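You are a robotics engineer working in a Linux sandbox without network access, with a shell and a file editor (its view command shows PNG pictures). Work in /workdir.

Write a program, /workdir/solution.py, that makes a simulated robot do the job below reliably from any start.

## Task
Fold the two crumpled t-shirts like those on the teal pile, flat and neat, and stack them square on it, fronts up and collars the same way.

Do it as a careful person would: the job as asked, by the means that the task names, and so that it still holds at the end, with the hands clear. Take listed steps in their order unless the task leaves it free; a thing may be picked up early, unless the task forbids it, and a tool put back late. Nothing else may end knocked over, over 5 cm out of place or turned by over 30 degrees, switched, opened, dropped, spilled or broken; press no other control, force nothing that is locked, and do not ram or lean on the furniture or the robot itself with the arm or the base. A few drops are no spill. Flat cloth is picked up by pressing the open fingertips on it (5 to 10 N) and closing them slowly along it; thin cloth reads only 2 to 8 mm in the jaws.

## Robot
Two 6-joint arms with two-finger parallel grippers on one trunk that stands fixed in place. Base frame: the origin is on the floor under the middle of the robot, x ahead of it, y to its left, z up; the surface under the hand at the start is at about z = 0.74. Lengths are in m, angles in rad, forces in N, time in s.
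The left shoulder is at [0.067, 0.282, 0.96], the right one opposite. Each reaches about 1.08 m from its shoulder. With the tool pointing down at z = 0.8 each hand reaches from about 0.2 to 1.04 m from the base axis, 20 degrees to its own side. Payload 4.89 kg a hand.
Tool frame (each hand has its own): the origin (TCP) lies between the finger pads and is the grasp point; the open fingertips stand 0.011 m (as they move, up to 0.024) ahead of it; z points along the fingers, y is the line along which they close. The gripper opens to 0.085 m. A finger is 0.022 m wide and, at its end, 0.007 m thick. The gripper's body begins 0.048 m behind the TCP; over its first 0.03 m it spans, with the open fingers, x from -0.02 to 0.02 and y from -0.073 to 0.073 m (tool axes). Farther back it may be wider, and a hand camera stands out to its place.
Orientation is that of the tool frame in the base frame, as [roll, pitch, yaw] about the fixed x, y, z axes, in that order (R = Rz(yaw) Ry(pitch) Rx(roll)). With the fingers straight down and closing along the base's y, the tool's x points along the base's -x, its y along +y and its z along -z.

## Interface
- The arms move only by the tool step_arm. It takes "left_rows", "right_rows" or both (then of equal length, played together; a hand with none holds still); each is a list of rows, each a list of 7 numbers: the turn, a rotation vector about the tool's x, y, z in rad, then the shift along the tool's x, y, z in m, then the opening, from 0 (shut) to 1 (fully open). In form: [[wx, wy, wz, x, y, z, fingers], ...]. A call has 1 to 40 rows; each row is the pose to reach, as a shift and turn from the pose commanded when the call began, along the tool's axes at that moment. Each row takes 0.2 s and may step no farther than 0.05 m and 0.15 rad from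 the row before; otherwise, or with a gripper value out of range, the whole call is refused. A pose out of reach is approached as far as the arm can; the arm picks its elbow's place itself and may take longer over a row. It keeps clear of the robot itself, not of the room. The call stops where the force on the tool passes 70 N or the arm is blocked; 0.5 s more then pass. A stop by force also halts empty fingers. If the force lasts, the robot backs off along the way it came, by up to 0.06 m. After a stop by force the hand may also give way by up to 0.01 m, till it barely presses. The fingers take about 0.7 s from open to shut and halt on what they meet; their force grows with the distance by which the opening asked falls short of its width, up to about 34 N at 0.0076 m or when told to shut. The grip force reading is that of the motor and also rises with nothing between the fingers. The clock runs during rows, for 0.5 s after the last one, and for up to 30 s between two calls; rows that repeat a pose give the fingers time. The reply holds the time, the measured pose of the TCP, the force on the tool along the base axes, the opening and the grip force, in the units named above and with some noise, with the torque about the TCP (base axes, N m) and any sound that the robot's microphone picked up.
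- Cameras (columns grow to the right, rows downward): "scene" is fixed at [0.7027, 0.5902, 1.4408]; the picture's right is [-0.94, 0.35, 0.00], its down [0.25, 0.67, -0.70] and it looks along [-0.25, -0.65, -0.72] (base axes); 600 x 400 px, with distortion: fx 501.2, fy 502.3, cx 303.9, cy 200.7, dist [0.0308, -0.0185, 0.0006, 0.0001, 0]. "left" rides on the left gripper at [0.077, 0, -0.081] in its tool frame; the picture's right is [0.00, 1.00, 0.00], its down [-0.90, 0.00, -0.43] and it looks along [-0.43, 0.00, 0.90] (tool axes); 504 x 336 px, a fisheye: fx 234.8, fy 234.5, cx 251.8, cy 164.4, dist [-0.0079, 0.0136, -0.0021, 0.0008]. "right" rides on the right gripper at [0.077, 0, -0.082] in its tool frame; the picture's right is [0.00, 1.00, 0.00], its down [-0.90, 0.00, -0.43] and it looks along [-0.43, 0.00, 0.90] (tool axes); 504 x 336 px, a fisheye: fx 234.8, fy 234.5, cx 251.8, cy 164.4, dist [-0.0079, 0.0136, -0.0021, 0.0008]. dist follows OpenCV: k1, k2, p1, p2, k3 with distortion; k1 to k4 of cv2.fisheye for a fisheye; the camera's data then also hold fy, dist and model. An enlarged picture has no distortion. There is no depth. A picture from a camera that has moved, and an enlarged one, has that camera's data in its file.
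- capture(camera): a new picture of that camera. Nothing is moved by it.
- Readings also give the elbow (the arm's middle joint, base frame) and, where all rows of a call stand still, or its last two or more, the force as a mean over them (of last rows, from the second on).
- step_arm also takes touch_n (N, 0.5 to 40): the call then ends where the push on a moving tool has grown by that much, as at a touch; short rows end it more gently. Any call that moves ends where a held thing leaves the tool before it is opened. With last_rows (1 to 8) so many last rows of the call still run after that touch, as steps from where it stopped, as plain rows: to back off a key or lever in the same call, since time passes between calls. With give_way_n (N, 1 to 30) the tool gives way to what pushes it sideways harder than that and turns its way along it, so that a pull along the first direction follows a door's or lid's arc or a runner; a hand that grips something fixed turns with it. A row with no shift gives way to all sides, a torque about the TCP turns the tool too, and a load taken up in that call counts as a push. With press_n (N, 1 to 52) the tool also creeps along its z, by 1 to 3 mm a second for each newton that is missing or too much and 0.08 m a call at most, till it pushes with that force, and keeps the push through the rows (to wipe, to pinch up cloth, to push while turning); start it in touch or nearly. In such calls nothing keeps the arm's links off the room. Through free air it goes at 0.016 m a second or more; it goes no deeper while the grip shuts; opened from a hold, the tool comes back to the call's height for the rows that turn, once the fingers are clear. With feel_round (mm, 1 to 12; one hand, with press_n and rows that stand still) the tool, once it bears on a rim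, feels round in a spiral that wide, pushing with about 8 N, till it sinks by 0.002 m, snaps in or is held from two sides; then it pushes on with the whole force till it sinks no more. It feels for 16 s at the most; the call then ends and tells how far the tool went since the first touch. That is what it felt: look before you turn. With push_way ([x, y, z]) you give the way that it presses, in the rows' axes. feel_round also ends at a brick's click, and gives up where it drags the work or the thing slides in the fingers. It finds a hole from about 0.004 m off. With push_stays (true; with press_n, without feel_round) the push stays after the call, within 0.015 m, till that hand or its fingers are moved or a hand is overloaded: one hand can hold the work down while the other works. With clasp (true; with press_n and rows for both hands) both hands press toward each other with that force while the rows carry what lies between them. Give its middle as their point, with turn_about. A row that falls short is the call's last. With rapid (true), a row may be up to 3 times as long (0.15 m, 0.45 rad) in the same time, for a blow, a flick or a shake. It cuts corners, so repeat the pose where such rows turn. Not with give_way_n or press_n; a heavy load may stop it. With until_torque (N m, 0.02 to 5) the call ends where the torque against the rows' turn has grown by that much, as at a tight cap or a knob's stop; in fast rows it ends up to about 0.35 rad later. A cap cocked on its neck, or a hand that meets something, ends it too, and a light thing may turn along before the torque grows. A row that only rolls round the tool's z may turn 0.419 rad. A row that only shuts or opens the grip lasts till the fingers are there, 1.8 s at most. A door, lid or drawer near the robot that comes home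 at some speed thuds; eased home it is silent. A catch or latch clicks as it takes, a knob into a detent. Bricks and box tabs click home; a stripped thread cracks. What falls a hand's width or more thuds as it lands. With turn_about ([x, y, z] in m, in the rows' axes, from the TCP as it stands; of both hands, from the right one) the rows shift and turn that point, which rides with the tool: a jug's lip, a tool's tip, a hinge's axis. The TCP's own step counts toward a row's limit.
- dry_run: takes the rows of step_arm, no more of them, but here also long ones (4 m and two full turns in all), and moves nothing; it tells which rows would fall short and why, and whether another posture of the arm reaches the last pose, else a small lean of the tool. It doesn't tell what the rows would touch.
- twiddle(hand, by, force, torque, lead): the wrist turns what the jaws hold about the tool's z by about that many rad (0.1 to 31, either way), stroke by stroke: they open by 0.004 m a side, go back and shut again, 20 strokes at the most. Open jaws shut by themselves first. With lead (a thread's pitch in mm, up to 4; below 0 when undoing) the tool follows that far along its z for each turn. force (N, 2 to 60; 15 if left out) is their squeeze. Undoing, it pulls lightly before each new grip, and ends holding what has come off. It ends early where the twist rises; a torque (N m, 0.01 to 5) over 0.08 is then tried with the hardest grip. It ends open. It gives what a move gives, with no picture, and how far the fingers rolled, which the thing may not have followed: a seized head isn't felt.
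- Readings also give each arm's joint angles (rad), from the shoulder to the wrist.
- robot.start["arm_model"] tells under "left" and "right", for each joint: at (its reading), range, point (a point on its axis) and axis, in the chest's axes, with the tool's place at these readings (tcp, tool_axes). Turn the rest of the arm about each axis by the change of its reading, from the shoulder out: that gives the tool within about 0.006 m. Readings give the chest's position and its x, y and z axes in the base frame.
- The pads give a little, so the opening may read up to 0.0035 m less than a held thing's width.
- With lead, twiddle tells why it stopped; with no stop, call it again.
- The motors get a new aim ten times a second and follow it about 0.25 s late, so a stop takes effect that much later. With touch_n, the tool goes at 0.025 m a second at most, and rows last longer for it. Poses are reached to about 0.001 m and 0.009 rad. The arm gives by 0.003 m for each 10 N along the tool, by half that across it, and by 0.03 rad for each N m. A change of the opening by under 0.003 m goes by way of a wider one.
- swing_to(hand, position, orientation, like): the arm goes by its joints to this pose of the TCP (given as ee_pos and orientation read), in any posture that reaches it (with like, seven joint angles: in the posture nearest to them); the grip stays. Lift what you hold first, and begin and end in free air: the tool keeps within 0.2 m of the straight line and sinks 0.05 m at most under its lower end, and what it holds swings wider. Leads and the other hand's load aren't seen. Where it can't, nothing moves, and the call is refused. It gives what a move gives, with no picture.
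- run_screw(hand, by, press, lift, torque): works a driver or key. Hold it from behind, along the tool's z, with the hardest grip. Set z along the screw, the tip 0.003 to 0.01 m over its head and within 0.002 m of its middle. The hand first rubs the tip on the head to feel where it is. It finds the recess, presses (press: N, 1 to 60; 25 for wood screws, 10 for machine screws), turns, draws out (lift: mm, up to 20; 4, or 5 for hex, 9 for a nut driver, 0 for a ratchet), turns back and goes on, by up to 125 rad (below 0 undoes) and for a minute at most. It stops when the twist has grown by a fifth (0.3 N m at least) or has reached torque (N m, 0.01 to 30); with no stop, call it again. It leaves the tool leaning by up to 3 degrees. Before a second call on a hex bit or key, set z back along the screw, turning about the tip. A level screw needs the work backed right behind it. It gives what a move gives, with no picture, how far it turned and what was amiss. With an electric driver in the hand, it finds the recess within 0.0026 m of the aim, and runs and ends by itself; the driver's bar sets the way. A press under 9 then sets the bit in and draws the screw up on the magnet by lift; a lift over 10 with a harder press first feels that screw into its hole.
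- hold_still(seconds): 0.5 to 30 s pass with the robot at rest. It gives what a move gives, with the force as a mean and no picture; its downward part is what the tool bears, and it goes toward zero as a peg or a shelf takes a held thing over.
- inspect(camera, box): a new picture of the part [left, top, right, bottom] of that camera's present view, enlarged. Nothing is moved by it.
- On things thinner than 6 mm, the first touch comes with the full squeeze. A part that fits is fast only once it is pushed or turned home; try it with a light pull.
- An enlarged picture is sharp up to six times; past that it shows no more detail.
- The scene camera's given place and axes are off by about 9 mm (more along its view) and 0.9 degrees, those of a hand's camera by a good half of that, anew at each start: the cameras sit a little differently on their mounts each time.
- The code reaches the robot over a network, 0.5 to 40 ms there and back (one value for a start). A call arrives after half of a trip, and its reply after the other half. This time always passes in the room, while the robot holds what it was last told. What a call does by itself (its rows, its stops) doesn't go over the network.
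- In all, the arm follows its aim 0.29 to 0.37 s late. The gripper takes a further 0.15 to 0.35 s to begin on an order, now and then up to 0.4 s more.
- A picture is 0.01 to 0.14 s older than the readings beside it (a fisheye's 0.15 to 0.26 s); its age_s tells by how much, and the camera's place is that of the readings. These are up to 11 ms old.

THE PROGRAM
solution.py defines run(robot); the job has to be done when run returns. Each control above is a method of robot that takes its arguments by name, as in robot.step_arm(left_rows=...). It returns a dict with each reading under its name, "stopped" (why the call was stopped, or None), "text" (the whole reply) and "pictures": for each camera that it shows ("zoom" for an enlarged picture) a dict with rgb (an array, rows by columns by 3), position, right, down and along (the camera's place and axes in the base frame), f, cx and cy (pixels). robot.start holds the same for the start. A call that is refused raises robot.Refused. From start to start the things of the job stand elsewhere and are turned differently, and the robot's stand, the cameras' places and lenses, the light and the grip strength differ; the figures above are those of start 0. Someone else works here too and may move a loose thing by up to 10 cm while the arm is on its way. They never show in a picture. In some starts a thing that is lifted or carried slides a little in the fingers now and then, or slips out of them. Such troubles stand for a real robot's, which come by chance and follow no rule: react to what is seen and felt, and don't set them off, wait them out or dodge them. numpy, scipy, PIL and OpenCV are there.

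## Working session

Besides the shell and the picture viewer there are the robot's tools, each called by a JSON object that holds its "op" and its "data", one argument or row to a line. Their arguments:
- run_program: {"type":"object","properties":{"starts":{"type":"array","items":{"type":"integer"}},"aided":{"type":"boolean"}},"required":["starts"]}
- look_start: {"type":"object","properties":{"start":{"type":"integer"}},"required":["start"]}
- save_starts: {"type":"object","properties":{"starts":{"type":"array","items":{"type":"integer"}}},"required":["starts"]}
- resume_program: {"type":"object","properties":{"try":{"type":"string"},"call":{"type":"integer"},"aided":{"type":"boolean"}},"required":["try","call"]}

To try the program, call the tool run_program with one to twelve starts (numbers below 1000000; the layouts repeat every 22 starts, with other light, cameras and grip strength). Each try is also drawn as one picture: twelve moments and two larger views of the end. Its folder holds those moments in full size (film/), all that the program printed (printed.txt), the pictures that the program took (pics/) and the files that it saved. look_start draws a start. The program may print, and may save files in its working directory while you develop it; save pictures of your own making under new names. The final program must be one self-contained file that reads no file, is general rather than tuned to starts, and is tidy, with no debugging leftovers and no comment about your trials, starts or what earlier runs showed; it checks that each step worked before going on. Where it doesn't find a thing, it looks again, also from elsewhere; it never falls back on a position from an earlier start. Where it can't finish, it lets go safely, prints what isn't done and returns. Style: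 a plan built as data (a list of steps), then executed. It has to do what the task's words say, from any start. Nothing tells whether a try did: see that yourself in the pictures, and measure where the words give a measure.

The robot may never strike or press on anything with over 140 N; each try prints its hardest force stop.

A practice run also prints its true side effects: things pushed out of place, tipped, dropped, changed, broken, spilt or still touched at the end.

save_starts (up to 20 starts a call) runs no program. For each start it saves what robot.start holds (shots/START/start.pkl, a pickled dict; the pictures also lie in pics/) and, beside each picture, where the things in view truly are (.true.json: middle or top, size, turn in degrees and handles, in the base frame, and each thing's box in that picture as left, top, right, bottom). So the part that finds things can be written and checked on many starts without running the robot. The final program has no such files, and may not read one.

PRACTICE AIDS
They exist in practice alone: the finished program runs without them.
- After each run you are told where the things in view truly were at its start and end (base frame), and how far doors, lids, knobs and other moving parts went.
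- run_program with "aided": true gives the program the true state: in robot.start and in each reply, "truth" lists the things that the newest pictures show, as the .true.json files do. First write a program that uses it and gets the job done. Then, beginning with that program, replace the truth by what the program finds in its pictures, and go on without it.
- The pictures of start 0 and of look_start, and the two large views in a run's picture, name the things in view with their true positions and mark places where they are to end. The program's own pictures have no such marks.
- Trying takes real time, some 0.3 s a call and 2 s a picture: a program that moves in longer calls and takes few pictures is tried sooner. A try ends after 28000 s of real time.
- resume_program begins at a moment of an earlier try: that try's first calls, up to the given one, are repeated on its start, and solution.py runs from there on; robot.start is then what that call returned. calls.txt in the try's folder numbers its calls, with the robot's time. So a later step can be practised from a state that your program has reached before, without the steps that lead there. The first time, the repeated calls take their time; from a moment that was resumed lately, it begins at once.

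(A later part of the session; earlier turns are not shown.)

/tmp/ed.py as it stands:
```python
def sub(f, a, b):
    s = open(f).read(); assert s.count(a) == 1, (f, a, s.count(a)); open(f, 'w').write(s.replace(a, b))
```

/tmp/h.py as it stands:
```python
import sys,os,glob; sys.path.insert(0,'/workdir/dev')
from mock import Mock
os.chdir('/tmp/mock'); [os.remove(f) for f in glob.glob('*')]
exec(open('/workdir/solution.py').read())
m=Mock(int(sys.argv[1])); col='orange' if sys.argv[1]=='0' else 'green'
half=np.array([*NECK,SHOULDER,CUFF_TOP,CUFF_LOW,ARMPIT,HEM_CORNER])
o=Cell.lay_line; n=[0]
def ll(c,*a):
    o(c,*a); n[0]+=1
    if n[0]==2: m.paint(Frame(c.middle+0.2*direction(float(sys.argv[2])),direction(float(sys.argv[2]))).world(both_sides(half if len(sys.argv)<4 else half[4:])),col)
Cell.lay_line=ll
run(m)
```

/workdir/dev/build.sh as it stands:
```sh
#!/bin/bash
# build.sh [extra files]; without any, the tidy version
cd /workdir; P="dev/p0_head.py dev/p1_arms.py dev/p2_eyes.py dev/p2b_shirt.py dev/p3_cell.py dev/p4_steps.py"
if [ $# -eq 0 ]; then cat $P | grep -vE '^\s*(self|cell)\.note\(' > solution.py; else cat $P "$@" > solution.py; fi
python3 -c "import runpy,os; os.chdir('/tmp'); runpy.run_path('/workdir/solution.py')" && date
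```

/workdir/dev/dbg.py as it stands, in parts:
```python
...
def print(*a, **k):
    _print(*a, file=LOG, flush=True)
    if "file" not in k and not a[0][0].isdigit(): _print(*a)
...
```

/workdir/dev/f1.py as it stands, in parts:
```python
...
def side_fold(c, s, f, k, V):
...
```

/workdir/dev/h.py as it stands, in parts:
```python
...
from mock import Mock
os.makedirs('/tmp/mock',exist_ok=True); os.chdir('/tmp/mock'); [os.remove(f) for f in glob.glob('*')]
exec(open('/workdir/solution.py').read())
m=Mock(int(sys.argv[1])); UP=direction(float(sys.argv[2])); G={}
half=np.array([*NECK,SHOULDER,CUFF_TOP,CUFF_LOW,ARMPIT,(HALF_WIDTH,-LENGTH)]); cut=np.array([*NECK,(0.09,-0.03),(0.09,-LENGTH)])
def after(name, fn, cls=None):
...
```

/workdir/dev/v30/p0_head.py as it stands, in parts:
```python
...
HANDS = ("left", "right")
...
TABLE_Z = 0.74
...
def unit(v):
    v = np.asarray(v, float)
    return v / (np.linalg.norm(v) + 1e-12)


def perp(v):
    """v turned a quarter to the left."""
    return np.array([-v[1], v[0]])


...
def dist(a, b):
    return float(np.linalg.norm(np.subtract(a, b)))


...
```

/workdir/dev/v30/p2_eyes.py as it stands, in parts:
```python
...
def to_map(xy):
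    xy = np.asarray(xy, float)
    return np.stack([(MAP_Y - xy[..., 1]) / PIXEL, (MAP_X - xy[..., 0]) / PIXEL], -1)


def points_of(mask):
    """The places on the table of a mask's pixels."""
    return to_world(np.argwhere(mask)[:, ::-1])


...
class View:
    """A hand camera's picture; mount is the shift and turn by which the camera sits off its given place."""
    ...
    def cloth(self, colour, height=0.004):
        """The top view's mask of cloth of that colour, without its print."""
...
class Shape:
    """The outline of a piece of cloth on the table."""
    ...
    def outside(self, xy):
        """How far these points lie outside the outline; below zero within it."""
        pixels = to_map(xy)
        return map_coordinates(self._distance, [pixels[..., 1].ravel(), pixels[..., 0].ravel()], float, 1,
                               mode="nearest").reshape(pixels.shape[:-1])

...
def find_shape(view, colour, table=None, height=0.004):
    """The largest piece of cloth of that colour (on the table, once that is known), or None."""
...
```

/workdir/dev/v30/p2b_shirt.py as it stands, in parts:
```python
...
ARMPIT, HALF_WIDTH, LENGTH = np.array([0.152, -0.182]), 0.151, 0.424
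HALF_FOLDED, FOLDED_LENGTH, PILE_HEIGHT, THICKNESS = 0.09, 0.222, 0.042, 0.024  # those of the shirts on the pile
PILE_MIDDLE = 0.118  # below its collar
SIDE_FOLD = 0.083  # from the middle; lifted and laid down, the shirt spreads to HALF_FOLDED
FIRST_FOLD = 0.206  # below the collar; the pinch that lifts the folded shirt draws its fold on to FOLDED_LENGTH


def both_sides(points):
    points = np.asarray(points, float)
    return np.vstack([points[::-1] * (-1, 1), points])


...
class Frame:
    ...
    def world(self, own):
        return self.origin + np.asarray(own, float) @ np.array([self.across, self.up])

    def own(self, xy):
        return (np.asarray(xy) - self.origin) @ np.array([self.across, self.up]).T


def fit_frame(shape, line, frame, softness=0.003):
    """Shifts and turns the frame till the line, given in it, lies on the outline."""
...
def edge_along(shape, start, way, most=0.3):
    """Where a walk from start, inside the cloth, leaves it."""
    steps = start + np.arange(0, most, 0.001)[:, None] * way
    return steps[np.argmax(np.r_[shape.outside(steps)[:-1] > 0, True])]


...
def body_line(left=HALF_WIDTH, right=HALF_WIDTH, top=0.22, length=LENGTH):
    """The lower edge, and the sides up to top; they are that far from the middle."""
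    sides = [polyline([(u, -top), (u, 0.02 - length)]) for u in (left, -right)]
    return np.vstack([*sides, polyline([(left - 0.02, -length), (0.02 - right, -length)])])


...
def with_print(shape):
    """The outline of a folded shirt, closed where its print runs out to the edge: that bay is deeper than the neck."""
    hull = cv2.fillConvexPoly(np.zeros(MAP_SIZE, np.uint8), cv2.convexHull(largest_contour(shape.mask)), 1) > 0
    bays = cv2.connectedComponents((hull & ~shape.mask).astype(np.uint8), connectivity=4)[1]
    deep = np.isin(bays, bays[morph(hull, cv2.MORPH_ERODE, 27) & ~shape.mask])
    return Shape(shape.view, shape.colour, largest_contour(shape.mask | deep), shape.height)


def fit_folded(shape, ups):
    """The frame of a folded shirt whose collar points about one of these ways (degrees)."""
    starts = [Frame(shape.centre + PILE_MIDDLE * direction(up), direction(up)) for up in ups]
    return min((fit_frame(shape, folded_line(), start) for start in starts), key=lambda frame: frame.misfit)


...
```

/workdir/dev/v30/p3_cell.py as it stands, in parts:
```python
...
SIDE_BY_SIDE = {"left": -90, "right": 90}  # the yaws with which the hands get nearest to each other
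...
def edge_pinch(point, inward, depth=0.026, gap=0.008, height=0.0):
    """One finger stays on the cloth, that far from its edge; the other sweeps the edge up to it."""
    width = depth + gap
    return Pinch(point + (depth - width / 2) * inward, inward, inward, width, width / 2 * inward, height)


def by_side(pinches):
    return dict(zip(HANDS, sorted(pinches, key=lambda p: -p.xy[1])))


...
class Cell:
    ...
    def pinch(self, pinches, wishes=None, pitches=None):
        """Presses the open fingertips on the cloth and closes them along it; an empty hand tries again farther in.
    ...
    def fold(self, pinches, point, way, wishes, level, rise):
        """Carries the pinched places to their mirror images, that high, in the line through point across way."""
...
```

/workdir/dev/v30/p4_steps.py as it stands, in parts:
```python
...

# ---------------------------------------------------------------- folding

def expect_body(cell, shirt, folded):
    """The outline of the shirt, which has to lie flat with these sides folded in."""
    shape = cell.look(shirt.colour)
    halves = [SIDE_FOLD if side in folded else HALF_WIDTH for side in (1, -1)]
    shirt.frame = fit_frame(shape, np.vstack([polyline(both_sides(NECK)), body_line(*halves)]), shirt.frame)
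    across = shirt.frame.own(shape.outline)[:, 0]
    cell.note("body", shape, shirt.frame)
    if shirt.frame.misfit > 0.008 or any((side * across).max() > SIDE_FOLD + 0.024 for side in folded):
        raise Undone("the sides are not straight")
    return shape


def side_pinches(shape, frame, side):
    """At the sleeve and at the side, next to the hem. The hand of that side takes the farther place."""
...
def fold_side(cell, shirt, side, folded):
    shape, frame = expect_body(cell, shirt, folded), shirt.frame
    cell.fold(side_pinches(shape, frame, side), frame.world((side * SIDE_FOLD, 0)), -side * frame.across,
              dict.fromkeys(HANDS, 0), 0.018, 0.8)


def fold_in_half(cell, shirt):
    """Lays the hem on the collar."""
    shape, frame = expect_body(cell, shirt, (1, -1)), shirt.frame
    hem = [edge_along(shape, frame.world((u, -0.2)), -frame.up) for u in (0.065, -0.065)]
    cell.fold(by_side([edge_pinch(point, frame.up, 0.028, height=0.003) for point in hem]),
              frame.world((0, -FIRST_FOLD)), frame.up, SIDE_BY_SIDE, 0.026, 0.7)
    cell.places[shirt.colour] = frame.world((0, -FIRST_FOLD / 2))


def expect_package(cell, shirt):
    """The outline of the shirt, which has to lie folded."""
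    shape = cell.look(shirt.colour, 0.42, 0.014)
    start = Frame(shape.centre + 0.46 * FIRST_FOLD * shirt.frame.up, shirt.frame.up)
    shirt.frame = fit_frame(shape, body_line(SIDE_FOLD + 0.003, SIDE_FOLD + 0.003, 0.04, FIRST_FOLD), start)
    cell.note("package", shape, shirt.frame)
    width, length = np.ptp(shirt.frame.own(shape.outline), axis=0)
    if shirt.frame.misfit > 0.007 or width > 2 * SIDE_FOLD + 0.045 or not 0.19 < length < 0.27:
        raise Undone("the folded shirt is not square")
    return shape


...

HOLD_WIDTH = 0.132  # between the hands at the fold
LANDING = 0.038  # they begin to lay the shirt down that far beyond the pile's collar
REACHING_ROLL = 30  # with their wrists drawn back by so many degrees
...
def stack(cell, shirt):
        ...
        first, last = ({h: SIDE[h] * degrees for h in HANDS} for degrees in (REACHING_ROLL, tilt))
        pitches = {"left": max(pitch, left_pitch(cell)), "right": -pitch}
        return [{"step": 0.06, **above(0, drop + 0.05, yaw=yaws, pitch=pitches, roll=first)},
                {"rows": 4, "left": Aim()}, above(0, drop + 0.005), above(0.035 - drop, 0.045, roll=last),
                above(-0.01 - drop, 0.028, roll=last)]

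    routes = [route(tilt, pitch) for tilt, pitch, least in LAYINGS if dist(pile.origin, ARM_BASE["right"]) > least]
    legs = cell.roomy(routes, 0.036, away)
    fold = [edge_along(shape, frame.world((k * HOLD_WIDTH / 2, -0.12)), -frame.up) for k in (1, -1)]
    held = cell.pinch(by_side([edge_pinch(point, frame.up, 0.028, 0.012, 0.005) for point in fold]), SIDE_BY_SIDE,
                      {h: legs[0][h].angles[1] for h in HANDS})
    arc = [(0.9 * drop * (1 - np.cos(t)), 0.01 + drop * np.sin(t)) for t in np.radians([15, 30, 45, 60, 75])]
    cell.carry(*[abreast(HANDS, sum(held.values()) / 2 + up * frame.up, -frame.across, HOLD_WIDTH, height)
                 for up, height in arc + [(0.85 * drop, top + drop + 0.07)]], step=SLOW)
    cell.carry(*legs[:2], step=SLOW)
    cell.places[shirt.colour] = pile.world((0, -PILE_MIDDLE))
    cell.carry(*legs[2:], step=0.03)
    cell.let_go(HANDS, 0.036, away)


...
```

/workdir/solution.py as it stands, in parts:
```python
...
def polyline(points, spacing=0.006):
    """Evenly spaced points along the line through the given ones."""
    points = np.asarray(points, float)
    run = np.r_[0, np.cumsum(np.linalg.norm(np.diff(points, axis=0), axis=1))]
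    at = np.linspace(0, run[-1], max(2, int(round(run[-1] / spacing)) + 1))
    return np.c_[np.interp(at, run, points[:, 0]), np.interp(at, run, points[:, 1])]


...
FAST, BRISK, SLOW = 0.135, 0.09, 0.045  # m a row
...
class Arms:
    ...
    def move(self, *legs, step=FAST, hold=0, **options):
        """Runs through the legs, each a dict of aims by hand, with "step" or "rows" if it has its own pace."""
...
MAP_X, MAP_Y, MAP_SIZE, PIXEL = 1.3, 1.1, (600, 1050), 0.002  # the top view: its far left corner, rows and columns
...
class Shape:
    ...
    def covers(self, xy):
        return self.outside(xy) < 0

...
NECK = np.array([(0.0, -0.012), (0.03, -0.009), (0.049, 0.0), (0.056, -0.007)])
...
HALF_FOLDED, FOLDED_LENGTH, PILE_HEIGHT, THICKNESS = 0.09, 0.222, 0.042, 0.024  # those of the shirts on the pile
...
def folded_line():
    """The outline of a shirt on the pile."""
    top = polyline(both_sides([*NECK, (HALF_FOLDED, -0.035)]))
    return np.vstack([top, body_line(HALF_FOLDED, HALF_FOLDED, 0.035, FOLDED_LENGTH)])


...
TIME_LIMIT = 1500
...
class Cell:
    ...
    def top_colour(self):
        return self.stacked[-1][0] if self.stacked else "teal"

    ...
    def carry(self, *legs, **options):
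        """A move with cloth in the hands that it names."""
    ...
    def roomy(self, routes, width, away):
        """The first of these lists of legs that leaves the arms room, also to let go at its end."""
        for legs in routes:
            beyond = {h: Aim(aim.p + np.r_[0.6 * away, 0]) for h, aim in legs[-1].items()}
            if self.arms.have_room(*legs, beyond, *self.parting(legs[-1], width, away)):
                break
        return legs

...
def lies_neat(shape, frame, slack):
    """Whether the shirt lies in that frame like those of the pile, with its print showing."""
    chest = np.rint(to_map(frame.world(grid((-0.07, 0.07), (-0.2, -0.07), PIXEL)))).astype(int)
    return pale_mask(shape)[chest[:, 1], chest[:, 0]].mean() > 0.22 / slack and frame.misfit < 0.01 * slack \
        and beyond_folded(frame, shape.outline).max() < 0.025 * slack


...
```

```bash
cd /workdir && cat > /tmp/e31.py <<'EOF'
exec(open('/tmp/ed.py').read())
S,C,P='dev/p2b_shirt.py','dev/p3_cell.py','dev/p4_steps.py'
sub(S,'''SIDE_FOLD = 0.083  # from the middle; lifted and laid down, the shirt spreads to HALF_FOLDED
''','')
sub(S,'''def both_sides(points):''','''def side_fold(up, stacked):
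    """How far from the middle the sides are folded, that far up, with so many shirts stacked before.

    Laid on the pile, a shirt spreads, most at the hem; it must not spread beyond what bears it."""
    return 0.0835 + 0.018 * up - 0.005 * stacked


def both_sides(points):''')
sub(P,'''    halves = [SIDE_FOLD if side in folded else HALF_WIDTH for side in (1, -1)]
''','''    halves = [side_fold(-0.75 * LENGTH, len(cell.stacked)) if side in folded else HALF_WIDTH for side in (1, -1)]
''')
sub(P,'''    across = shirt.frame.own(shape.outline)[:, 0]
    if shirt.frame.misfit > 0.008 or any((side * across).max() > SIDE_FOLD + 0.024 for side in folded):
''','''    across, up = shirt.frame.own(shape.outline).T
    if shirt.frame.misfit > 0.008 or any(max(k * across - side_fold(up, len(cell.stacked))) > 0.022 for k in folded):
''')
sub(P,'''    cell.fold(side_pinches(shape, frame, side), frame.world((side * SIDE_FOLD, 0)), -side * frame.across,
              dict.fromkeys(HANDS, 0), 0.018, 0.8)
''','''    top, low = frame.world([(side * side_fold(up, len(cell.stacked)), up) for up in (0, -LENGTH)])
    cell.fold(side_pinches(shape, frame, side), top, side * perp(unit(low - top)), dict.fromkeys(HANDS, 0), 0.018, 0.8)


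def lower_corners(shape, frame):
    """Two places on the lower edge, as far apart as the hands hold it."""
    return [edge_along(shape, frame.world((k * 0.05, -0.12)), -frame.up) + k * (HOLD_WIDTH / 2 - 0.05) * frame.across
            for k in (1, -1)]
''')
sub(P,'''    hem = [edge_along(shape, frame.world((u, -0.2)), -frame.up) for u in (0.065, -0.065)]
    cell.fold(by_side([edge_pinch(point, frame.up, 0.028, height=0.003) for point in hem]),
''','''    cell.fold(by_side([edge_pinch(point, frame.up, 0.028, height=0.003) for point in lower_corners(shape, frame)]),
''')
sub(P,'''    shirt.frame = fit_frame(shape, body_line(SIDE_FOLD + 0.003, SIDE_FOLD + 0.003, 0.04, FIRST_FOLD), start)
''','''    half = side_fold(-FIRST_FOLD / 2, len(cell.stacked)) + 0.002
    shirt.frame = fit_frame(shape, body_line(half, half, 0.04, FIRST_FOLD), start)
''')
sub(P,'width > 2 * SIDE_FOLD + 0.045','width > 2 * half + 0.04')
sub(P,'''HOLD_WIDTH = 0.132  # between the hands at the fold
''','')
sub(P,'''# ---------------------------------------------------------------- folding

''','''# ---------------------------------------------------------------- folding

HOLD_WIDTH = 0.131  # between the hands, at the hem and at the fold


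''')
sub(P,'''    fold = [edge_along(shape, frame.world((k * HOLD_WIDTH / 2, -0.12)), -frame.up) for k in (1, -1)]
    held = cell.pinch(by_side([edge_pinch(point, frame.up, 0.028, 0.012, 0.005) for point in fold]), SIDE_BY_SIDE,
                      {h: legs[0][h].angles[1] for h in HANDS})
''','''    pinches = by_side([edge_pinch(point, frame.up, 0.028, 0.012, 0.005) for point in lower_corners(shape, frame)])
    held = cell.pinch(pinches, SIDE_BY_SIDE, {h: legs[0][h].angles[1] for h in HANDS})
''')
EOF
python3 /tmp/e31.py; grep -n "note(" dev/p*.py; sed -n '/^def lies_neat/,/^def slide_pile/p;/^def check_stack/,/^def clear_up/p' dev/p4_steps.py; sed -n '/routes = \[route(30, 1)/,$p' dev/p3_cell.py
cat > /tmp/w4.py <<'EOF'
exec(open('/workdir/dev/lib.py').read())
from PIL import Image
def load(f):
    j=json.load(open(f[:-4]+'.json')); j['rgb']=np.array(Image.open(f).convert('RGB')); j.setdefault('f',j.get('fx'))
    return View(f.split('_')[-1][:-4],j)
for d in sorted(glob.glob('/workdir/runs/03[01]*')):
    fs=[f for f in sorted(glob.glob(d+'/pics/*right.png'))][6:]; o=''
    for f in fs:
        v=load(f)
        if v.origin[2]-TABLE_Z>0.5 or v.origin[1]>-0.15: continue
        for col,h in (('orange',0.084),('green',0.06)):
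            s=find_shape(v,col,None,h)
            if s and s.area>0.028 and dist(s.centre,v.origin[:2])<0.1:
                s=with_print(s); fr=fit_folded(s,[0]); m=[fr.misfit]
                for k in (0.94,0.88):
                    ol=(s.outline-s.centre)*(1,k)+s.centre
                    m.append(fit_folded(Shape(v,col,np.rint(to_map(ol)).astype(np.int32)[:,None],h),[0]).misfit)
                u=s.outside(points_of(v.cloth('teal',PILE_HEIGHT))); u=u[u<0.15]
                o+=f' | {col[0]} '+'/'.join(f'{1000*x:.1f}' for x in m)+f' t{1000*u.max(initial=0):.0f}'; break
    print(d[18:],o)
EOF
python3 /tmp/w4.py
```

```text
dev/p3_cell.py:93:        self.note("survey", self.places, vars(self.table), self.middle, self.pile.origin, heading(self.pile.up))
dev/p3_cell.py:149:                self.note("look", shape)
dev/p3_cell.py:185:            self.note("over", {h: (p.xy.round(3), arms.angles[h].round()) for h, p in empty.items()})
dev/p3_cell.py:191:            self.note("pinched")
dev/p3_cell.py:206:        self.note("carried")
dev/p3_cell.py:239:        self.note("route", [r is legs for r in routes])
dev/p4_steps.py:49:        cell.note("see", shirt, shape, frame, collar)
dev/p4_steps.py:56:        cell.note("move", name)
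dev/p4_steps.py:189:    cell.note("body", shape, shirt.frame)
dev/p4_steps.py:227:    cell.note("package", shape, shirt.frame)
dev/p4_steps.py:281:    cell.note("pile", cell.pile.origin.round(3), round(heading(cell.pile.up), 1), round(cell.pile.misfit, 4))
dev/p4_steps.py:299:        cell.note("slid")
dev/p4_steps.py:301:    cell.note("slid")
dev/p4_steps.py:382:    cell.note("stack", shape, frame)
def lies_neat(shape, frame, slack):
    """Whether the shirt lies in that frame like those of the pile, with its print showing."""
    chest = np.rint(to_map(frame.world(grid((-0.07, 0.07), (-0.2, -0.07), PIXEL)))).astype(int)
    return pale_mask(shape)[chest[:, 1], chest[:, 0]].mean() > 0.22 / slack and frame.misfit < 0.01 * slack \
        and beyond_folded(frame, shape.outline).max() < 0.025 * slack


def find_pile(cell):
    """Sets the pile's frame by the shirt on top of it."""
    shape = with_print(cell.look(cell.top_colour(), 0.42, cell.top() - 0.006))
    if cell.stacked:
        frame = fit_folded(shape, [heading(cell.pile.up)])
        if not lies_neat(shape, frame, 1.8):
            cell.stacked.pop()
            raise Undone(f"the {shape.colour} shirt on the pile has been disturbed")
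        origin, below = frame.world(cell.stacked[-1][1])
        cell.pile = Frame(origin, origin - below)
    else:
        cell.pile = fit_pile(shape)
    cell.note("pile", cell.pile.origin.round(3), round(heading(cell.pile.up), 1), round(cell.pile.misfit, 4))


def slide_pile(cell, goal):
def check_stack(cell, shirt):
    """The shirt has to lie folded, front up and square on the pile, and to cover what is under it."""
    pile, slack = cell.pile, 1 + 0.25 * min(shirt.stackings, 2)
    shape = with_print(cell.look(shirt.colour, 0.42, cell.top() + THICKNESS - 0.006))
    frame = fit_folded(shape, [heading(pile.up)])
    shift = dist(shape.centre, pile.world((0, -PILE_MIDDLE)))
    angle = wrap(heading(frame.up) - heading(pile.up))
    overhang = beyond_folded(pile, shape.outline).max()
    under = shape.outside(points_of(shape.view.cloth(cell.top_colour(), cell.top())))
    uncovered = np.count_nonzero((0.025 * slack < under) & (under < 0.15)) * PIXEL ** 2
    print(f"the {shirt.colour} shirt lies {1000 * shift:.0f} mm and {angle:.0f} degrees off the pile, "
          f"and juts out by {1000 * overhang:.0f} mm")
    cell.note("stack", shape, frame)
    shirt.stackings += 1
    if max(shift / 0.022, abs(angle) / 10, overhang / 0.03, uncovered / 0.0008) > slack \
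            or not lies_neat(shape, frame, slack):
        raise Undone("it does not lie neat and square on the pile")
    cell.stacked.append((shirt.colour, frame.own(pile.world([(0, 0), (0, -FOLDED_LENGTH)]))))


def clear_up(cell):
        routes = [route(30, 1), route(30, 0.5), route(15, 1), route(15, 0)]
        self.carry(*self.roomy(routes, 0.024, 0.02 * way), step=SLOW)
        self.let_go(HANDS, 0.024, 0.02 * way)

start16  | g 5.7/4.7/6.8 t0 | g 5.6/4.7/6.8 t0 | o 7.8/6.7/7.3 t0
start19  | g 7.1/6.9/8.5 t0 | g 7.1/6.8/8.3 t0 | o 6.9/8.7/11.0 t0
start49  | g 4.9/6.0/8.4 t0 | g 4.9/5.8/8.3 t0 | o 4.0/5.1/7.6 t0
start53  | g 10.2/7.8/7.0 t20 | g 9.9/7.6/6.9 t16 | g 4.8/5.5/7.6 t0 | g 5.1/5.7/7.7 t15 | g 5.1/5.5/7.5 t15 | g 4.6/5.4/7.6 t0 | o 6.9/5.6/6.7 t0 | o 6.8/5.3/6.5 t0
start54  | g 4.2/5.9/8.8 t0 | g 4.2/6.0/8.8 t0 | o 5.1/4.6/6.8 t0
start58  | g 7.7/10.4/14.1 t11 | g 7.8/10.5/13.8 t19 | g 7.8/10.4/13.8 t18 | g 8.2/10.7/14.2 t15 | o 6.1/7.7/10.6 t0 | o 6.0/7.5/10.1 t0
start12  | g 4.1/5.4/8.2 t0 | g 4.2/5.4/8.2 t0 | o 7.3/6.1/7.6 t0
start15  | g 5.6/6.9/9.6 t0 | g 5.7/7.1/9.8 t0 | o 6.1/8.5/11.5 t0
start17  | g 4.0/5.5/8.8 t0 | g 3.9/5.5/8.8 t0 | o 4.8/6.7/9.7 t0
start46  | g 5.0/7.3/10.5 t11 | g 5.0/7.4/10.4 t9 | o 10.1/8.2/8.8 t0
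start57  | g 4.5/7.5/10.6 t0 | g 4.4/7.2/10.6 t0 | o 5.5/6.6/9.0 t0
start69  | g 9.3/7.1/7.4 t13 | g 9.3/7.2/7.4 t12 | g 5.5/7.6/10.5 t0 | g 5.3/7.4/10.5 t0 | o 7.7/6.8/7.9 t0Traceback (most recent call last):
  File "/tmp/e31.py", line 16, in <module>
    sub(P,'''    across = shirt.frame.own(shape.outline)[:, 0]
    ~~~^^^^^^^^^^^^^^^^^^^^^^^^^^^^^^^^^^^^^^^^^^^^^^^^^^^^^^^
        if shirt.frame.misfit > 0.008 or any((side * across).max() > SIDE_FOLD + 0.024 for side in folded):
        ^^^^^^^^^^^^^^^^^^^^^^^^^^^^^^^^^^^^^^^^^^^^^^^^^^^^^^^^^^^^^^^^^^^^^^^^^^^^^^^^^^^^^^^^^^^^^^^^^^^
    ''','''    across, up = shirt.frame.own(shape.outline).T
    ^^^^^^^^^^^^^^^^^^^^^^^^^^^^^^^^^^^^^^^^^^^^^^^^^^^^^^^^
        if shirt.frame.misfit > 0.008 or any(max(k * across - side_fold(up, len(cell.stacked))) > 0.022 for k in folded):
        ^^^^^^^^^^^^^^^^^^^^^^^^^^^^^^^^^^^^^^^^^^^^^^^^^^^^^^^^^^^^^^^^^^^^^^^^^^^^^^^^^^^^^^^^^^^^^^^^^^^^^^^^^^^^^^^^^
    ''')
    ^^^^
  File "<string>", line 2, in sub
AssertionError: ('dev/p4_steps.py', '    across = shirt.frame.own(shape.outline)[:, 0]\n    if shirt.frame.misfit > 0.008 or any((side * across).max() > SIDE_FOLD + 0.024 for side in folded):\n', 0)
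```

```bash
cd /workdir && cp dev/v30/p*.py dev/ && python3 - <<'EOF'
s=open('/tmp/e31.py').read()
s=s.replace("""sub(P,'''    across = shirt.frame.own(shape.outline)[:, 0]
    if shirt""","""sub(P,'    across = shirt.frame.own(shape.outline)[:, 0]\\n','    across, up = shirt.frame.own(shape.outline).T\\n')
sub(P,'''    if shirt""").replace("""''','''    across, up = shirt.frame.own(shape.outline).T
    if shirt""","""''','''    if shirt""")
s+='''
sub(S,"""def folded_line():
    \\"\\"\\"The outline of a shirt on the pile.\\"\\"\\"
    top = polyline(both_sides([*NECK, (HALF_FOLDED, -0.035)]))
    return np.vstack([top, body_line(HALF_FOLDED, HALF_FOLDED, 0.035, FOLDED_LENGTH)])
""","""def folded_line(area):
    \\"\\"\\"The outline of a shirt on the pile; a little narrower for one of less area.\\"\\"\\"
    half = np.clip(area / (1.8 * FOLDED_LENGTH), 0.9 * HALF_FOLDED, HALF_FOLDED)
    return np.vstack([polyline(both_sides([*NECK, (half, -0.035)])), body_line(half, half, 0.035, FOLDED_LENGTH)])
""")
sub(S,'fit_frame(shape, folded_line(), start)','fit_frame(shape, folded_line(shape.area), start)')
sub(P,"        self.stackings = 0\\n","")
sub(P,"    shirt.stackings += 1\\n","")
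sub(P,"""def find_pile(cell):""","""def covers(shape, colour, height, slack):
    \\"\\"\\"Whether next to nothing of the shirt of that colour, at that height, shows beside this one.\\"\\"\\"
    under = shape.outside(points_of(shape.view.cloth(colour, height)))
    return np.count_nonzero((0.025 * slack < under) & (under < 0.15)) * PIXEL ** 2 < 0.0008 * slack


def find_pile(cell):""")
sub(P,"if not lies_neat(shape, frame, 1.8):","if not (lies_neat(shape, frame, 1.8) and covers(shape, \\"teal\\", PILE_HEIGHT, 1.5)):")
sub(P,"""    \\"\\"\\"The shirt has to lie folded, front up and square on the pile, and to cover what is under it.\\"\\"\\"
    pile, slack = cell.pile, 1 + 0.25 * min(shirt.stackings, 2)
""","""    \\"\\"\\"The shirt has to lie folded, front up and square on the pile, and to cover what is under it.

    Where it juts out, a corner may hang down unseen. As the time runs short, the check gets less strict.\\"\\"\\"
    pile, slack = cell.pile, np.interp(cell.arms.reading["time"] / TIME_LIMIT, (0.45, 0.75), (1, 1.6))
""")
sub(P,"""    under = shape.outside(points_of(shape.view.cloth(cell.top_colour(), cell.top())))
    uncovered = np.count_nonzero((0.025 * slack < under) & (under < 0.15)) * PIXEL ** 2
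""","")
sub(P,"""    if max(shift / 0.022, abs(angle) / 10, overhang / 0.03, uncovered / 0.0008) > slack \\\\
            or not lies_neat(shape, frame, slack):
""","""    if max(shift / 0.02, abs(angle) / 10, overhang / 0.017) > slack or not lies_neat(shape, frame, slack) \\\\
            or not covers(shape, cell.top_colour(), cell.top(), slack):
""")
sub(C,"        self.carry(*self.roomy(routes, 0.024, 0.02 * way), step=SLOW)\\n","        self.arms.move(*self.roomy(routes, 0.024, 0.02 * way), step=SLOW)\\n")
sub(C,"""in the line through point across way.\\"\\"\\"
""","""in the line through point across way.

        Cloth that slips late still falls folded, so it is the next look that tells whether this has worked.\\"\\"\\"
""")
'''
exec(s)
EOF
dev/build.sh && awk 'length>120{print FILENAME": "FNR}' solution.py; diff dev/v30/solution.py solution.py; python3 /tmp/w4.py
```

```text
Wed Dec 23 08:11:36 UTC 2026
478d477
< SIDE_FOLD = 0.083  # from the middle; lifted and laid down, the shirt spreads to HALF_FOLDED
481a481,487
> def side_fold(up, stacked):
>     """How far from the middle the sides are folded, that far up, with so many shirts stacked before.
> 
>     Laid on the pile, a shirt spreads, most at the hem; it must not spread beyond what bears it."""
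>     return 0.0835 + 0.018 * up - 0.005 * stacked
> 
> 
624,627c630,633
< def folded_line():
<     """The outline of a shirt on the pile."""
<     top = polyline(both_sides([*NECK, (HALF_FOLDED, -0.035)]))
<     return np.vstack([top, body_line(HALF_FOLDED, HALF_FOLDED, 0.035, FOLDED_LENGTH)])
---
> def folded_line(area):
>     """The outline of a shirt on the pile; a little narrower for one of less area."""
>     half = np.clip(area / (1.8 * FOLDED_LENGTH), 0.9 * HALF_FOLDED, HALF_FOLDED)
>     return np.vstack([polyline(both_sides([*NECK, (half, -0.035)])), body_line(half, half, 0.035, FOLDED_LENGTH)])
641c647
<     return min((fit_frame(shape, folded_line(), start) for start in starts), key=lambda frame: frame.misfit)
---
>     return min((fit_frame(shape, folded_line(shape.area), start) for start in starts), key=lambda frame: frame.misfit)
948c954,956
<         """Carries the pinched places to their mirror images, that high, in the line through point across way."""
---
>         """Carries the pinched places to their mirror images, that high, in the line through point across way.
> 
>         Cloth that slips late still falls folded, so it is the next look that tells whether this has worked."""
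963c971
<         self.carry(*self.roomy(routes, 0.024, 0.02 * way), step=SLOW)
---
>         self.arms.move(*self.roomy(routes, 0.024, 0.02 * way), step=SLOW)
975d982
<         self.stackings = 0
1145a1153,1155
> HOLD_WIDTH = 0.131  # between the hands, at the hem and at the fold
> 
> 
1149c1159
<     halves = [SIDE_FOLD if side in folded else HALF_WIDTH for side in (1, -1)]
---
>     halves = [side_fold(-0.75 * LENGTH, len(cell.stacked)) if side in folded else HALF_WIDTH for side in (1, -1)]
1151,1152c1161,1162
<     across = shirt.frame.own(shape.outline)[:, 0]
<     if shirt.frame.misfit > 0.008 or any((side * across).max() > SIDE_FOLD + 0.024 for side in folded):
---
>     across, up = shirt.frame.own(shape.outline).T
>     if shirt.frame.misfit > 0.008 or any(max(k * across - side_fold(up, len(cell.stacked))) > 0.022 for k in folded):
1171,1172c1181,1188
<     cell.fold(side_pinches(shape, frame, side), frame.world((side * SIDE_FOLD, 0)), -side * frame.across,
<               dict.fromkeys(HANDS, 0), 0.018, 0.8)
---
>     top, low = frame.world([(side * side_fold(up, len(cell.stacked)), up) for up in (0, -LENGTH)])
>     cell.fold(side_pinches(shape, frame, side), top, side * perp(unit(low - top)), dict.fromkeys(HANDS, 0), 0.018, 0.8)
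> 
> 
> def lower_corners(shape, frame):
>     """Two places on the lower edge, as far apart as the hands hold it."""
>     return [edge_along(shape, frame.world((k * 0.05, -0.12)), -frame.up) + k * (HOLD_WIDTH / 2 - 0.05) * frame.across
>             for k in (1, -1)]
1178,1179c1194
<     hem = [edge_along(shape, frame.world((u, -0.2)), -frame.up) for u in (0.065, -0.065)]
<     cell.fold(by_side([edge_pinch(point, frame.up, 0.028, height=0.003) for point in hem]),
---
>     cell.fold(by_side([edge_pinch(point, frame.up, 0.028, height=0.003) for point in lower_corners(shape, frame)]),
1188c1203,1204
<     shirt.frame = fit_frame(shape, body_line(SIDE_FOLD + 0.003, SIDE_FOLD + 0.003, 0.04, FIRST_FOLD), start)
---
>     half = side_fold(-FIRST_FOLD / 2, len(cell.stacked)) + 0.002
>     shirt.frame = fit_frame(shape, body_line(half, half, 0.04, FIRST_FOLD), start)
1190c1206
<     if shirt.frame.misfit > 0.007 or width > 2 * SIDE_FOLD + 0.045 or not 0.19 < length < 0.27:
---
>     if shirt.frame.misfit > 0.007 or width > 2 * half + 0.04 or not 0.19 < length < 0.27:
1216d1231
< HOLD_WIDTH = 0.132  # between the hands at the fold
1229a1245,1250
> def covers(shape, colour, height, slack):
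>     """Whether next to nothing of the shirt of that colour, at that height, shows beside this one."""
>     under = shape.outside(points_of(shape.view.cloth(colour, height)))
>     return np.count_nonzero((0.025 * slack < under) & (under < 0.15)) * PIXEL ** 2 < 0.0008 * slack
> 
> 
1235c1256
<         if not lies_neat(shape, frame, 1.8):
---
>         if not (lies_neat(shape, frame, 1.8) and covers(shape, "teal", PILE_HEIGHT, 1.5)):
1316,1318c1337,1338
<     fold = [edge_along(shape, frame.world((k * HOLD_WIDTH / 2, -0.12)), -frame.up) for k in (1, -1)]
<     held = cell.pinch(by_side([edge_pinch(point, frame.up, 0.028, 0.012, 0.005) for point in fold]), SIDE_BY_SIDE,
<                       {h: legs[0][h].angles[1] for h in HANDS})
---
>     pinches = by_side([edge_pinch(point, frame.up, 0.028, 0.012, 0.005) for point in lower_corners(shape, frame)])
>     held = cell.pinch(pinches, SIDE_BY_SIDE, {h: legs[0][h].angles[1] for h in HANDS})
1329,1330c1349,1352
<     """The shirt has to lie folded, front up and square on the pile, and to cover what is under it."""
<     pile, slack = cell.pile, 1 + 0.25 * min(shirt.stackings, 2)
---
>     """The shirt has to lie folded, front up and square on the pile, and to cover what is under it.
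> 
>     Where it juts out, a corner may hang down unseen. As the time runs short, the check gets less strict."""
>     pile, slack = cell.pile, np.interp(cell.arms.reading["time"] / TIME_LIMIT, (0.45, 0.75), (1, 1.6))
1336,1337d1357
<     under = shape.outside(points_of(shape.view.cloth(cell.top_colour(), cell.top())))
<     uncovered = np.count_nonzero((0.025 * slack < under) & (under < 0.15)) * PIXEL ** 2
1340,1342c1360,1361
<     shirt.stackings += 1
<     if max(shift / 0.022, abs(angle) / 10, overhang / 0.03, uncovered / 0.0008) > slack \
<             or not lies_neat(shape, frame, slack):
---
>     if max(shift / 0.02, abs(angle) / 10, overhang / 0.017) > slack or not lies_neat(shape, frame, slack) \
>             or not covers(shape, cell.top_colour(), cell.top(), slack):
start16  | g 5.7/4.7/4.3 t0 | g 5.6/4.7/4.3 t0 | o 7.8/6.7/6.1 t0
start19  | g 7.1/6.6/6.3 t0 | g 7.1/6.5/6.2 t0 | o 6.5/6.1/6.6 t0
start49  | g 4.9/5.8/5.4 t0 | g 4.9/5.7/5.3 t0 | o 4.0/4.8/4.2 t0
start53  | g 10.2/7.8/7.0 t20 | g 9.9/7.6/6.9 t16 | g 4.8/5.3/4.9 t0 | g 5.1/5.6/5.0 t15 | g 5.1/5.5/4.9 t15 | g 4.6/5.1/4.7 t0 | o 6.9/5.6/5.3 t0 | o 6.8/5.3/5.1 t0
start54  | g 4.2/4.1/4.0 t0 | g 4.2/4.0/4.0 t0 | o 5.1/4.3/4.1 t0
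start58  | g 4.3/4.9/8.1 t11 | g 4.7/5.1/8.3 t19 | g 4.6/5.0/8.2 t18 | g 4.7/5.4/8.8 t15 | o 5.9/5.7/6.1 t0 | o 5.9/5.7/5.8 t0
start12  | g 4.1/5.4/5.2 t0 | g 4.2/5.4/5.3 t0 | o 7.3/6.1/5.7 t0
start15  | g 5.6/5.2/5.2 t0 | g 5.7/5.3/5.4 t0 | o 5.3/5.0/6.4 t0
start17  | g 4.0/3.9/3.9 t0 | g 3.9/4.0/4.0 t0 | o 4.8/4.7/4.8 t0
start46  | g 5.0/5.0/4.9 t11 | g 5.0/5.3/5.0 t9 | o 10.1/8.4/8.0 t0
start57  | g 3.7/3.3/4.9 t0 | g 3.8/3.3/4.8 t0 | o 5.4/5.1/4.9 t0
start69  | g 9.3/7.1/6.9 t13 | g 9.3/7.2/6.9 t12 | g 5.3/5.3/5.8 t0 | g 5.2/5.1/5.7 t0 | o 7.7/6.9/6.7 t0
```

```bash
cd /workdir && sed -i 's/cut=np.array(\[\*NECK,(0.09,-0.03),(0.09,-LENGTH)\])/cut=np.array([*NECK,(0.083,-0.03),(0.076,-LENGTH)])/; s/^box=.*/box=np.array([(0.083,0.02),(-0.083,0.02),(-0.08,-0.206),(0.08,-0.206)])/' dev/h.py && sed -i "s#os.makedirs('/tmp/mock',exist_ok=True); os.chdir('/tmp/mock')#D='/tmp/mock'+sys.argv[1]; os.makedirs(D,exist_ok=True); os.chdir(D)#" dev/h.py && dev/build.sh dev/dbg.py && (for s in "10 0" "2 180" "3 8"; do timeout 280 python3 dev/h.py $s 2>&1 | tail -8 & done; wait); grep -hE "body|package|pinched|lies|setback" /tmp/mock2/log.txt | cut -c1-200 | tail -14; grep -hE "carried" /tmp/mock2/log.txt | tail -3 | cut -c1-200; dev/build.sh && mkdir -p dev/v32 && cp solution.py dev/p*.py dev/v32/ && md5sum solution.py && grep -nE "note|truth|open\(|pickle|SIDE_FOLD|stackings" solution.py
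```

```text
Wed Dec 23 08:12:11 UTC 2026
Traceback (most recent call last):
  File "/workdir/dev/h.py", line 5, in <module>
    m=Mock(int(sys.argv[1])); UP=direction(float(sys.argv[2])); G={}
  File "/workdir/dev/mock.py", line 15, in __init__
    s.tex = ortho(s.queue[1], *s.B, 0.75)
                  ~~~~~~~^^^
IndexError: list index out of range
   !! t=102 clearance 0.116 {'left': 40, 'right': 40} {'left': [0.53, -0.37, 1.05], 'right': [0.53, -0.5, 1.05]}
   !! t=105 clearance 0.081 {'left': 34, 'right': 34} {'left': [0.29, -0.38, 0.81], 'right': [0.3, -0.51, 0.81]}
   !! t=107 clearance 0.066 {'left': 34, 'right': 34} {'left': [0.26, -0.38, 0.92], 'right': [0.27, -0.51, 0.92]}
done
mock time 109
   !! t=105 clearance 0.112 {'left': 34, 'right': 34} {'left': [0.3, -0.27, 0.81], 'right': [0.3, -0.41, 0.81]}
   !! t=107 clearance 0.105 {'left': 34, 'right': 34} {'left': [0.27, -0.28, 0.92], 'right': [0.27, -0.41, 0.92]}
done
mock time 109
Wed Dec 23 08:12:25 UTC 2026
012fbcd3034b684e5603c52c6b3e49ef  solution.py
```

```bash
cd /workdir && dev/build.sh dev/dbg.py && (for s in "13 180" "18 175"; do timeout 280 python3 dev/h.py $s 2>&1 | tail -4 & done; wait); grep -hE "body|package|over|lies|setback" /tmp/mock13/log.txt | cut -c1-210 | tail -12; dev/build.sh && md5sum solution.py dev/v32/solution.py
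```

```text
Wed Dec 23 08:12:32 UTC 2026
   !! t=59 clearance 0.053 {'left': 0, 'right': 15} {'left': [0.82, 0.3, 0.74], 'right': [0.55, 0.37, 0.75]}
   !! t=62 clearance 0.061 {'left': 0, 'right': 15} {'left': [0.82, 0.28, 0.75], 'right': [0.55, 0.35, 0.75]}
done
mock time 101
   !! t=62 clearance 0.073 {'left': 0, 'right': 10} {'left': [0.93, 0.17, 0.75], 'right': [0.67, 0.26, 0.75]}
   !! t=95 clearance 0.129 {'left': 44, 'right': 30} {'left': [0.83, -0.27, 1.05], 'right': [0.83, -0.4, 1.05]}
done
mock time 102
[c23 20s/9] over {'left': (array([0.887, 0.096]), array([13.,  0.,  0.]))}  |l [0.887, 0.096, 0.004] F[-0.3, -0.1, -0.4] o0.042 |r [0.45, -0.263, 0.36] F[-0.1, 0.0, 0.5] o0.085
[c29 33s/10] over {'left': (array([0.753, 0.367]), array([-60.,   0.,   0.])), 'right': (array([0.881, 0.147]), array([120.,   0.,   0.]))}  |l [0.753, 0.367, 0.004] F[-0.3, -0.1, -0.4] o0.034 |r [0.881, 0.147,
[c36 45s/11] body [0.418 0.147] -179.7 0.0019 low [-0.425, -0.425, -0.425] sides [[0.142, 0.235, 0.154, 0.154, 0.153], [-0.143, -0.235, -0.153, -0.154, -0.153]] top [-0.017, 0.003, -0.008, 0.002, -0.016]
[c37 48s/11] over {'left': (array([ 0.552, -0.075]), array([0., 0., 0.])), 'right': (array([0.823, 0.005]), array([0., 0., 0.]))}  |l [0.552, -0.075, 0.004] F[-0.3, -0.1, -0.4] o0.038 |r [0.823, 0.005, 0.004] F
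[c43 57s/11] body [0.418 0.148] -179.9 0.0019 low [-0.426, -0.425, -0.426] sides [[0.084, 0.082, 0.082, 0.081, 0.079], [-0.142, -0.235, -0.153, -0.154, -0.153]] top [-0.017, 0.003, -0.008, 0.001, -0.024]
[c44 59s/11] over {'right': (array([0.55 , 0.373]), array([ 0., 15.,  0.])), 'left': (array([0.822, 0.295]), array([0., 0., 0.]))}  |l [0.822, 0.295, 0.004] F[-0.3, -0.1, -0.4] o0.032 |r [0.55, 0.373, 0.007] F[
[c50 68s/11] body [0.418 0.148] -179.8 0.0018 low [-0.426, -0.426, -0.426] sides [[0.084, 0.082, 0.082, 0.08, 0.078], [-0.086, -0.083, -0.081, -0.079, -0.078]] top [-0.024, 0.002, -0.009, 0.001, -0.025]
[c51 70s/11] over {'left': (array([0.826, 0.214]), array([-90.,   0.,   0.])), 'right': (array([0.827, 0.083]), array([90.,  5.,  0.]))}  |l [0.826, 0.215, 0.007] F[-0.3, -0.1, -0.4] o0.036000000000000004 |r [0
[c57 80s/11] package [0.415 0.148] -179.6 0.0025 low [-0.207, -0.207, -0.206] sides [[0.082, 0.081, 0.081], [-0.081, -0.082, -0.08]] top [0.017, 0.018, 0.018, 0.019, 0.017]
[c61 84s/12] package [0.414 0.148] -179.2 0.0023 low [-0.206, -0.207, -0.206] sides [[0.082, 0.081, 0.082], [-0.081, -0.082, -0.079]] top [0.016, 0.017, 0.018, 0.018, 0.016]
[c63 86s/12] over {'left': (array([0.611, 0.216]), array([-89.,   0.,   0.])), 'right': (array([0.614, 0.085]), array([91.,  0.,  0.]))}  |l [0.611, 0.216, 0.009] F[-0.3, -0.1, -0.4] o0.04 |r [0.614, 0.085, 0.0
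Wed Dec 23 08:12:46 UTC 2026
012fbcd3034b684e5603c52c6b3e49ef  solution.py
012fbcd3034b684e5603c52c6b3e49ef  dev/v32/solution.py
```

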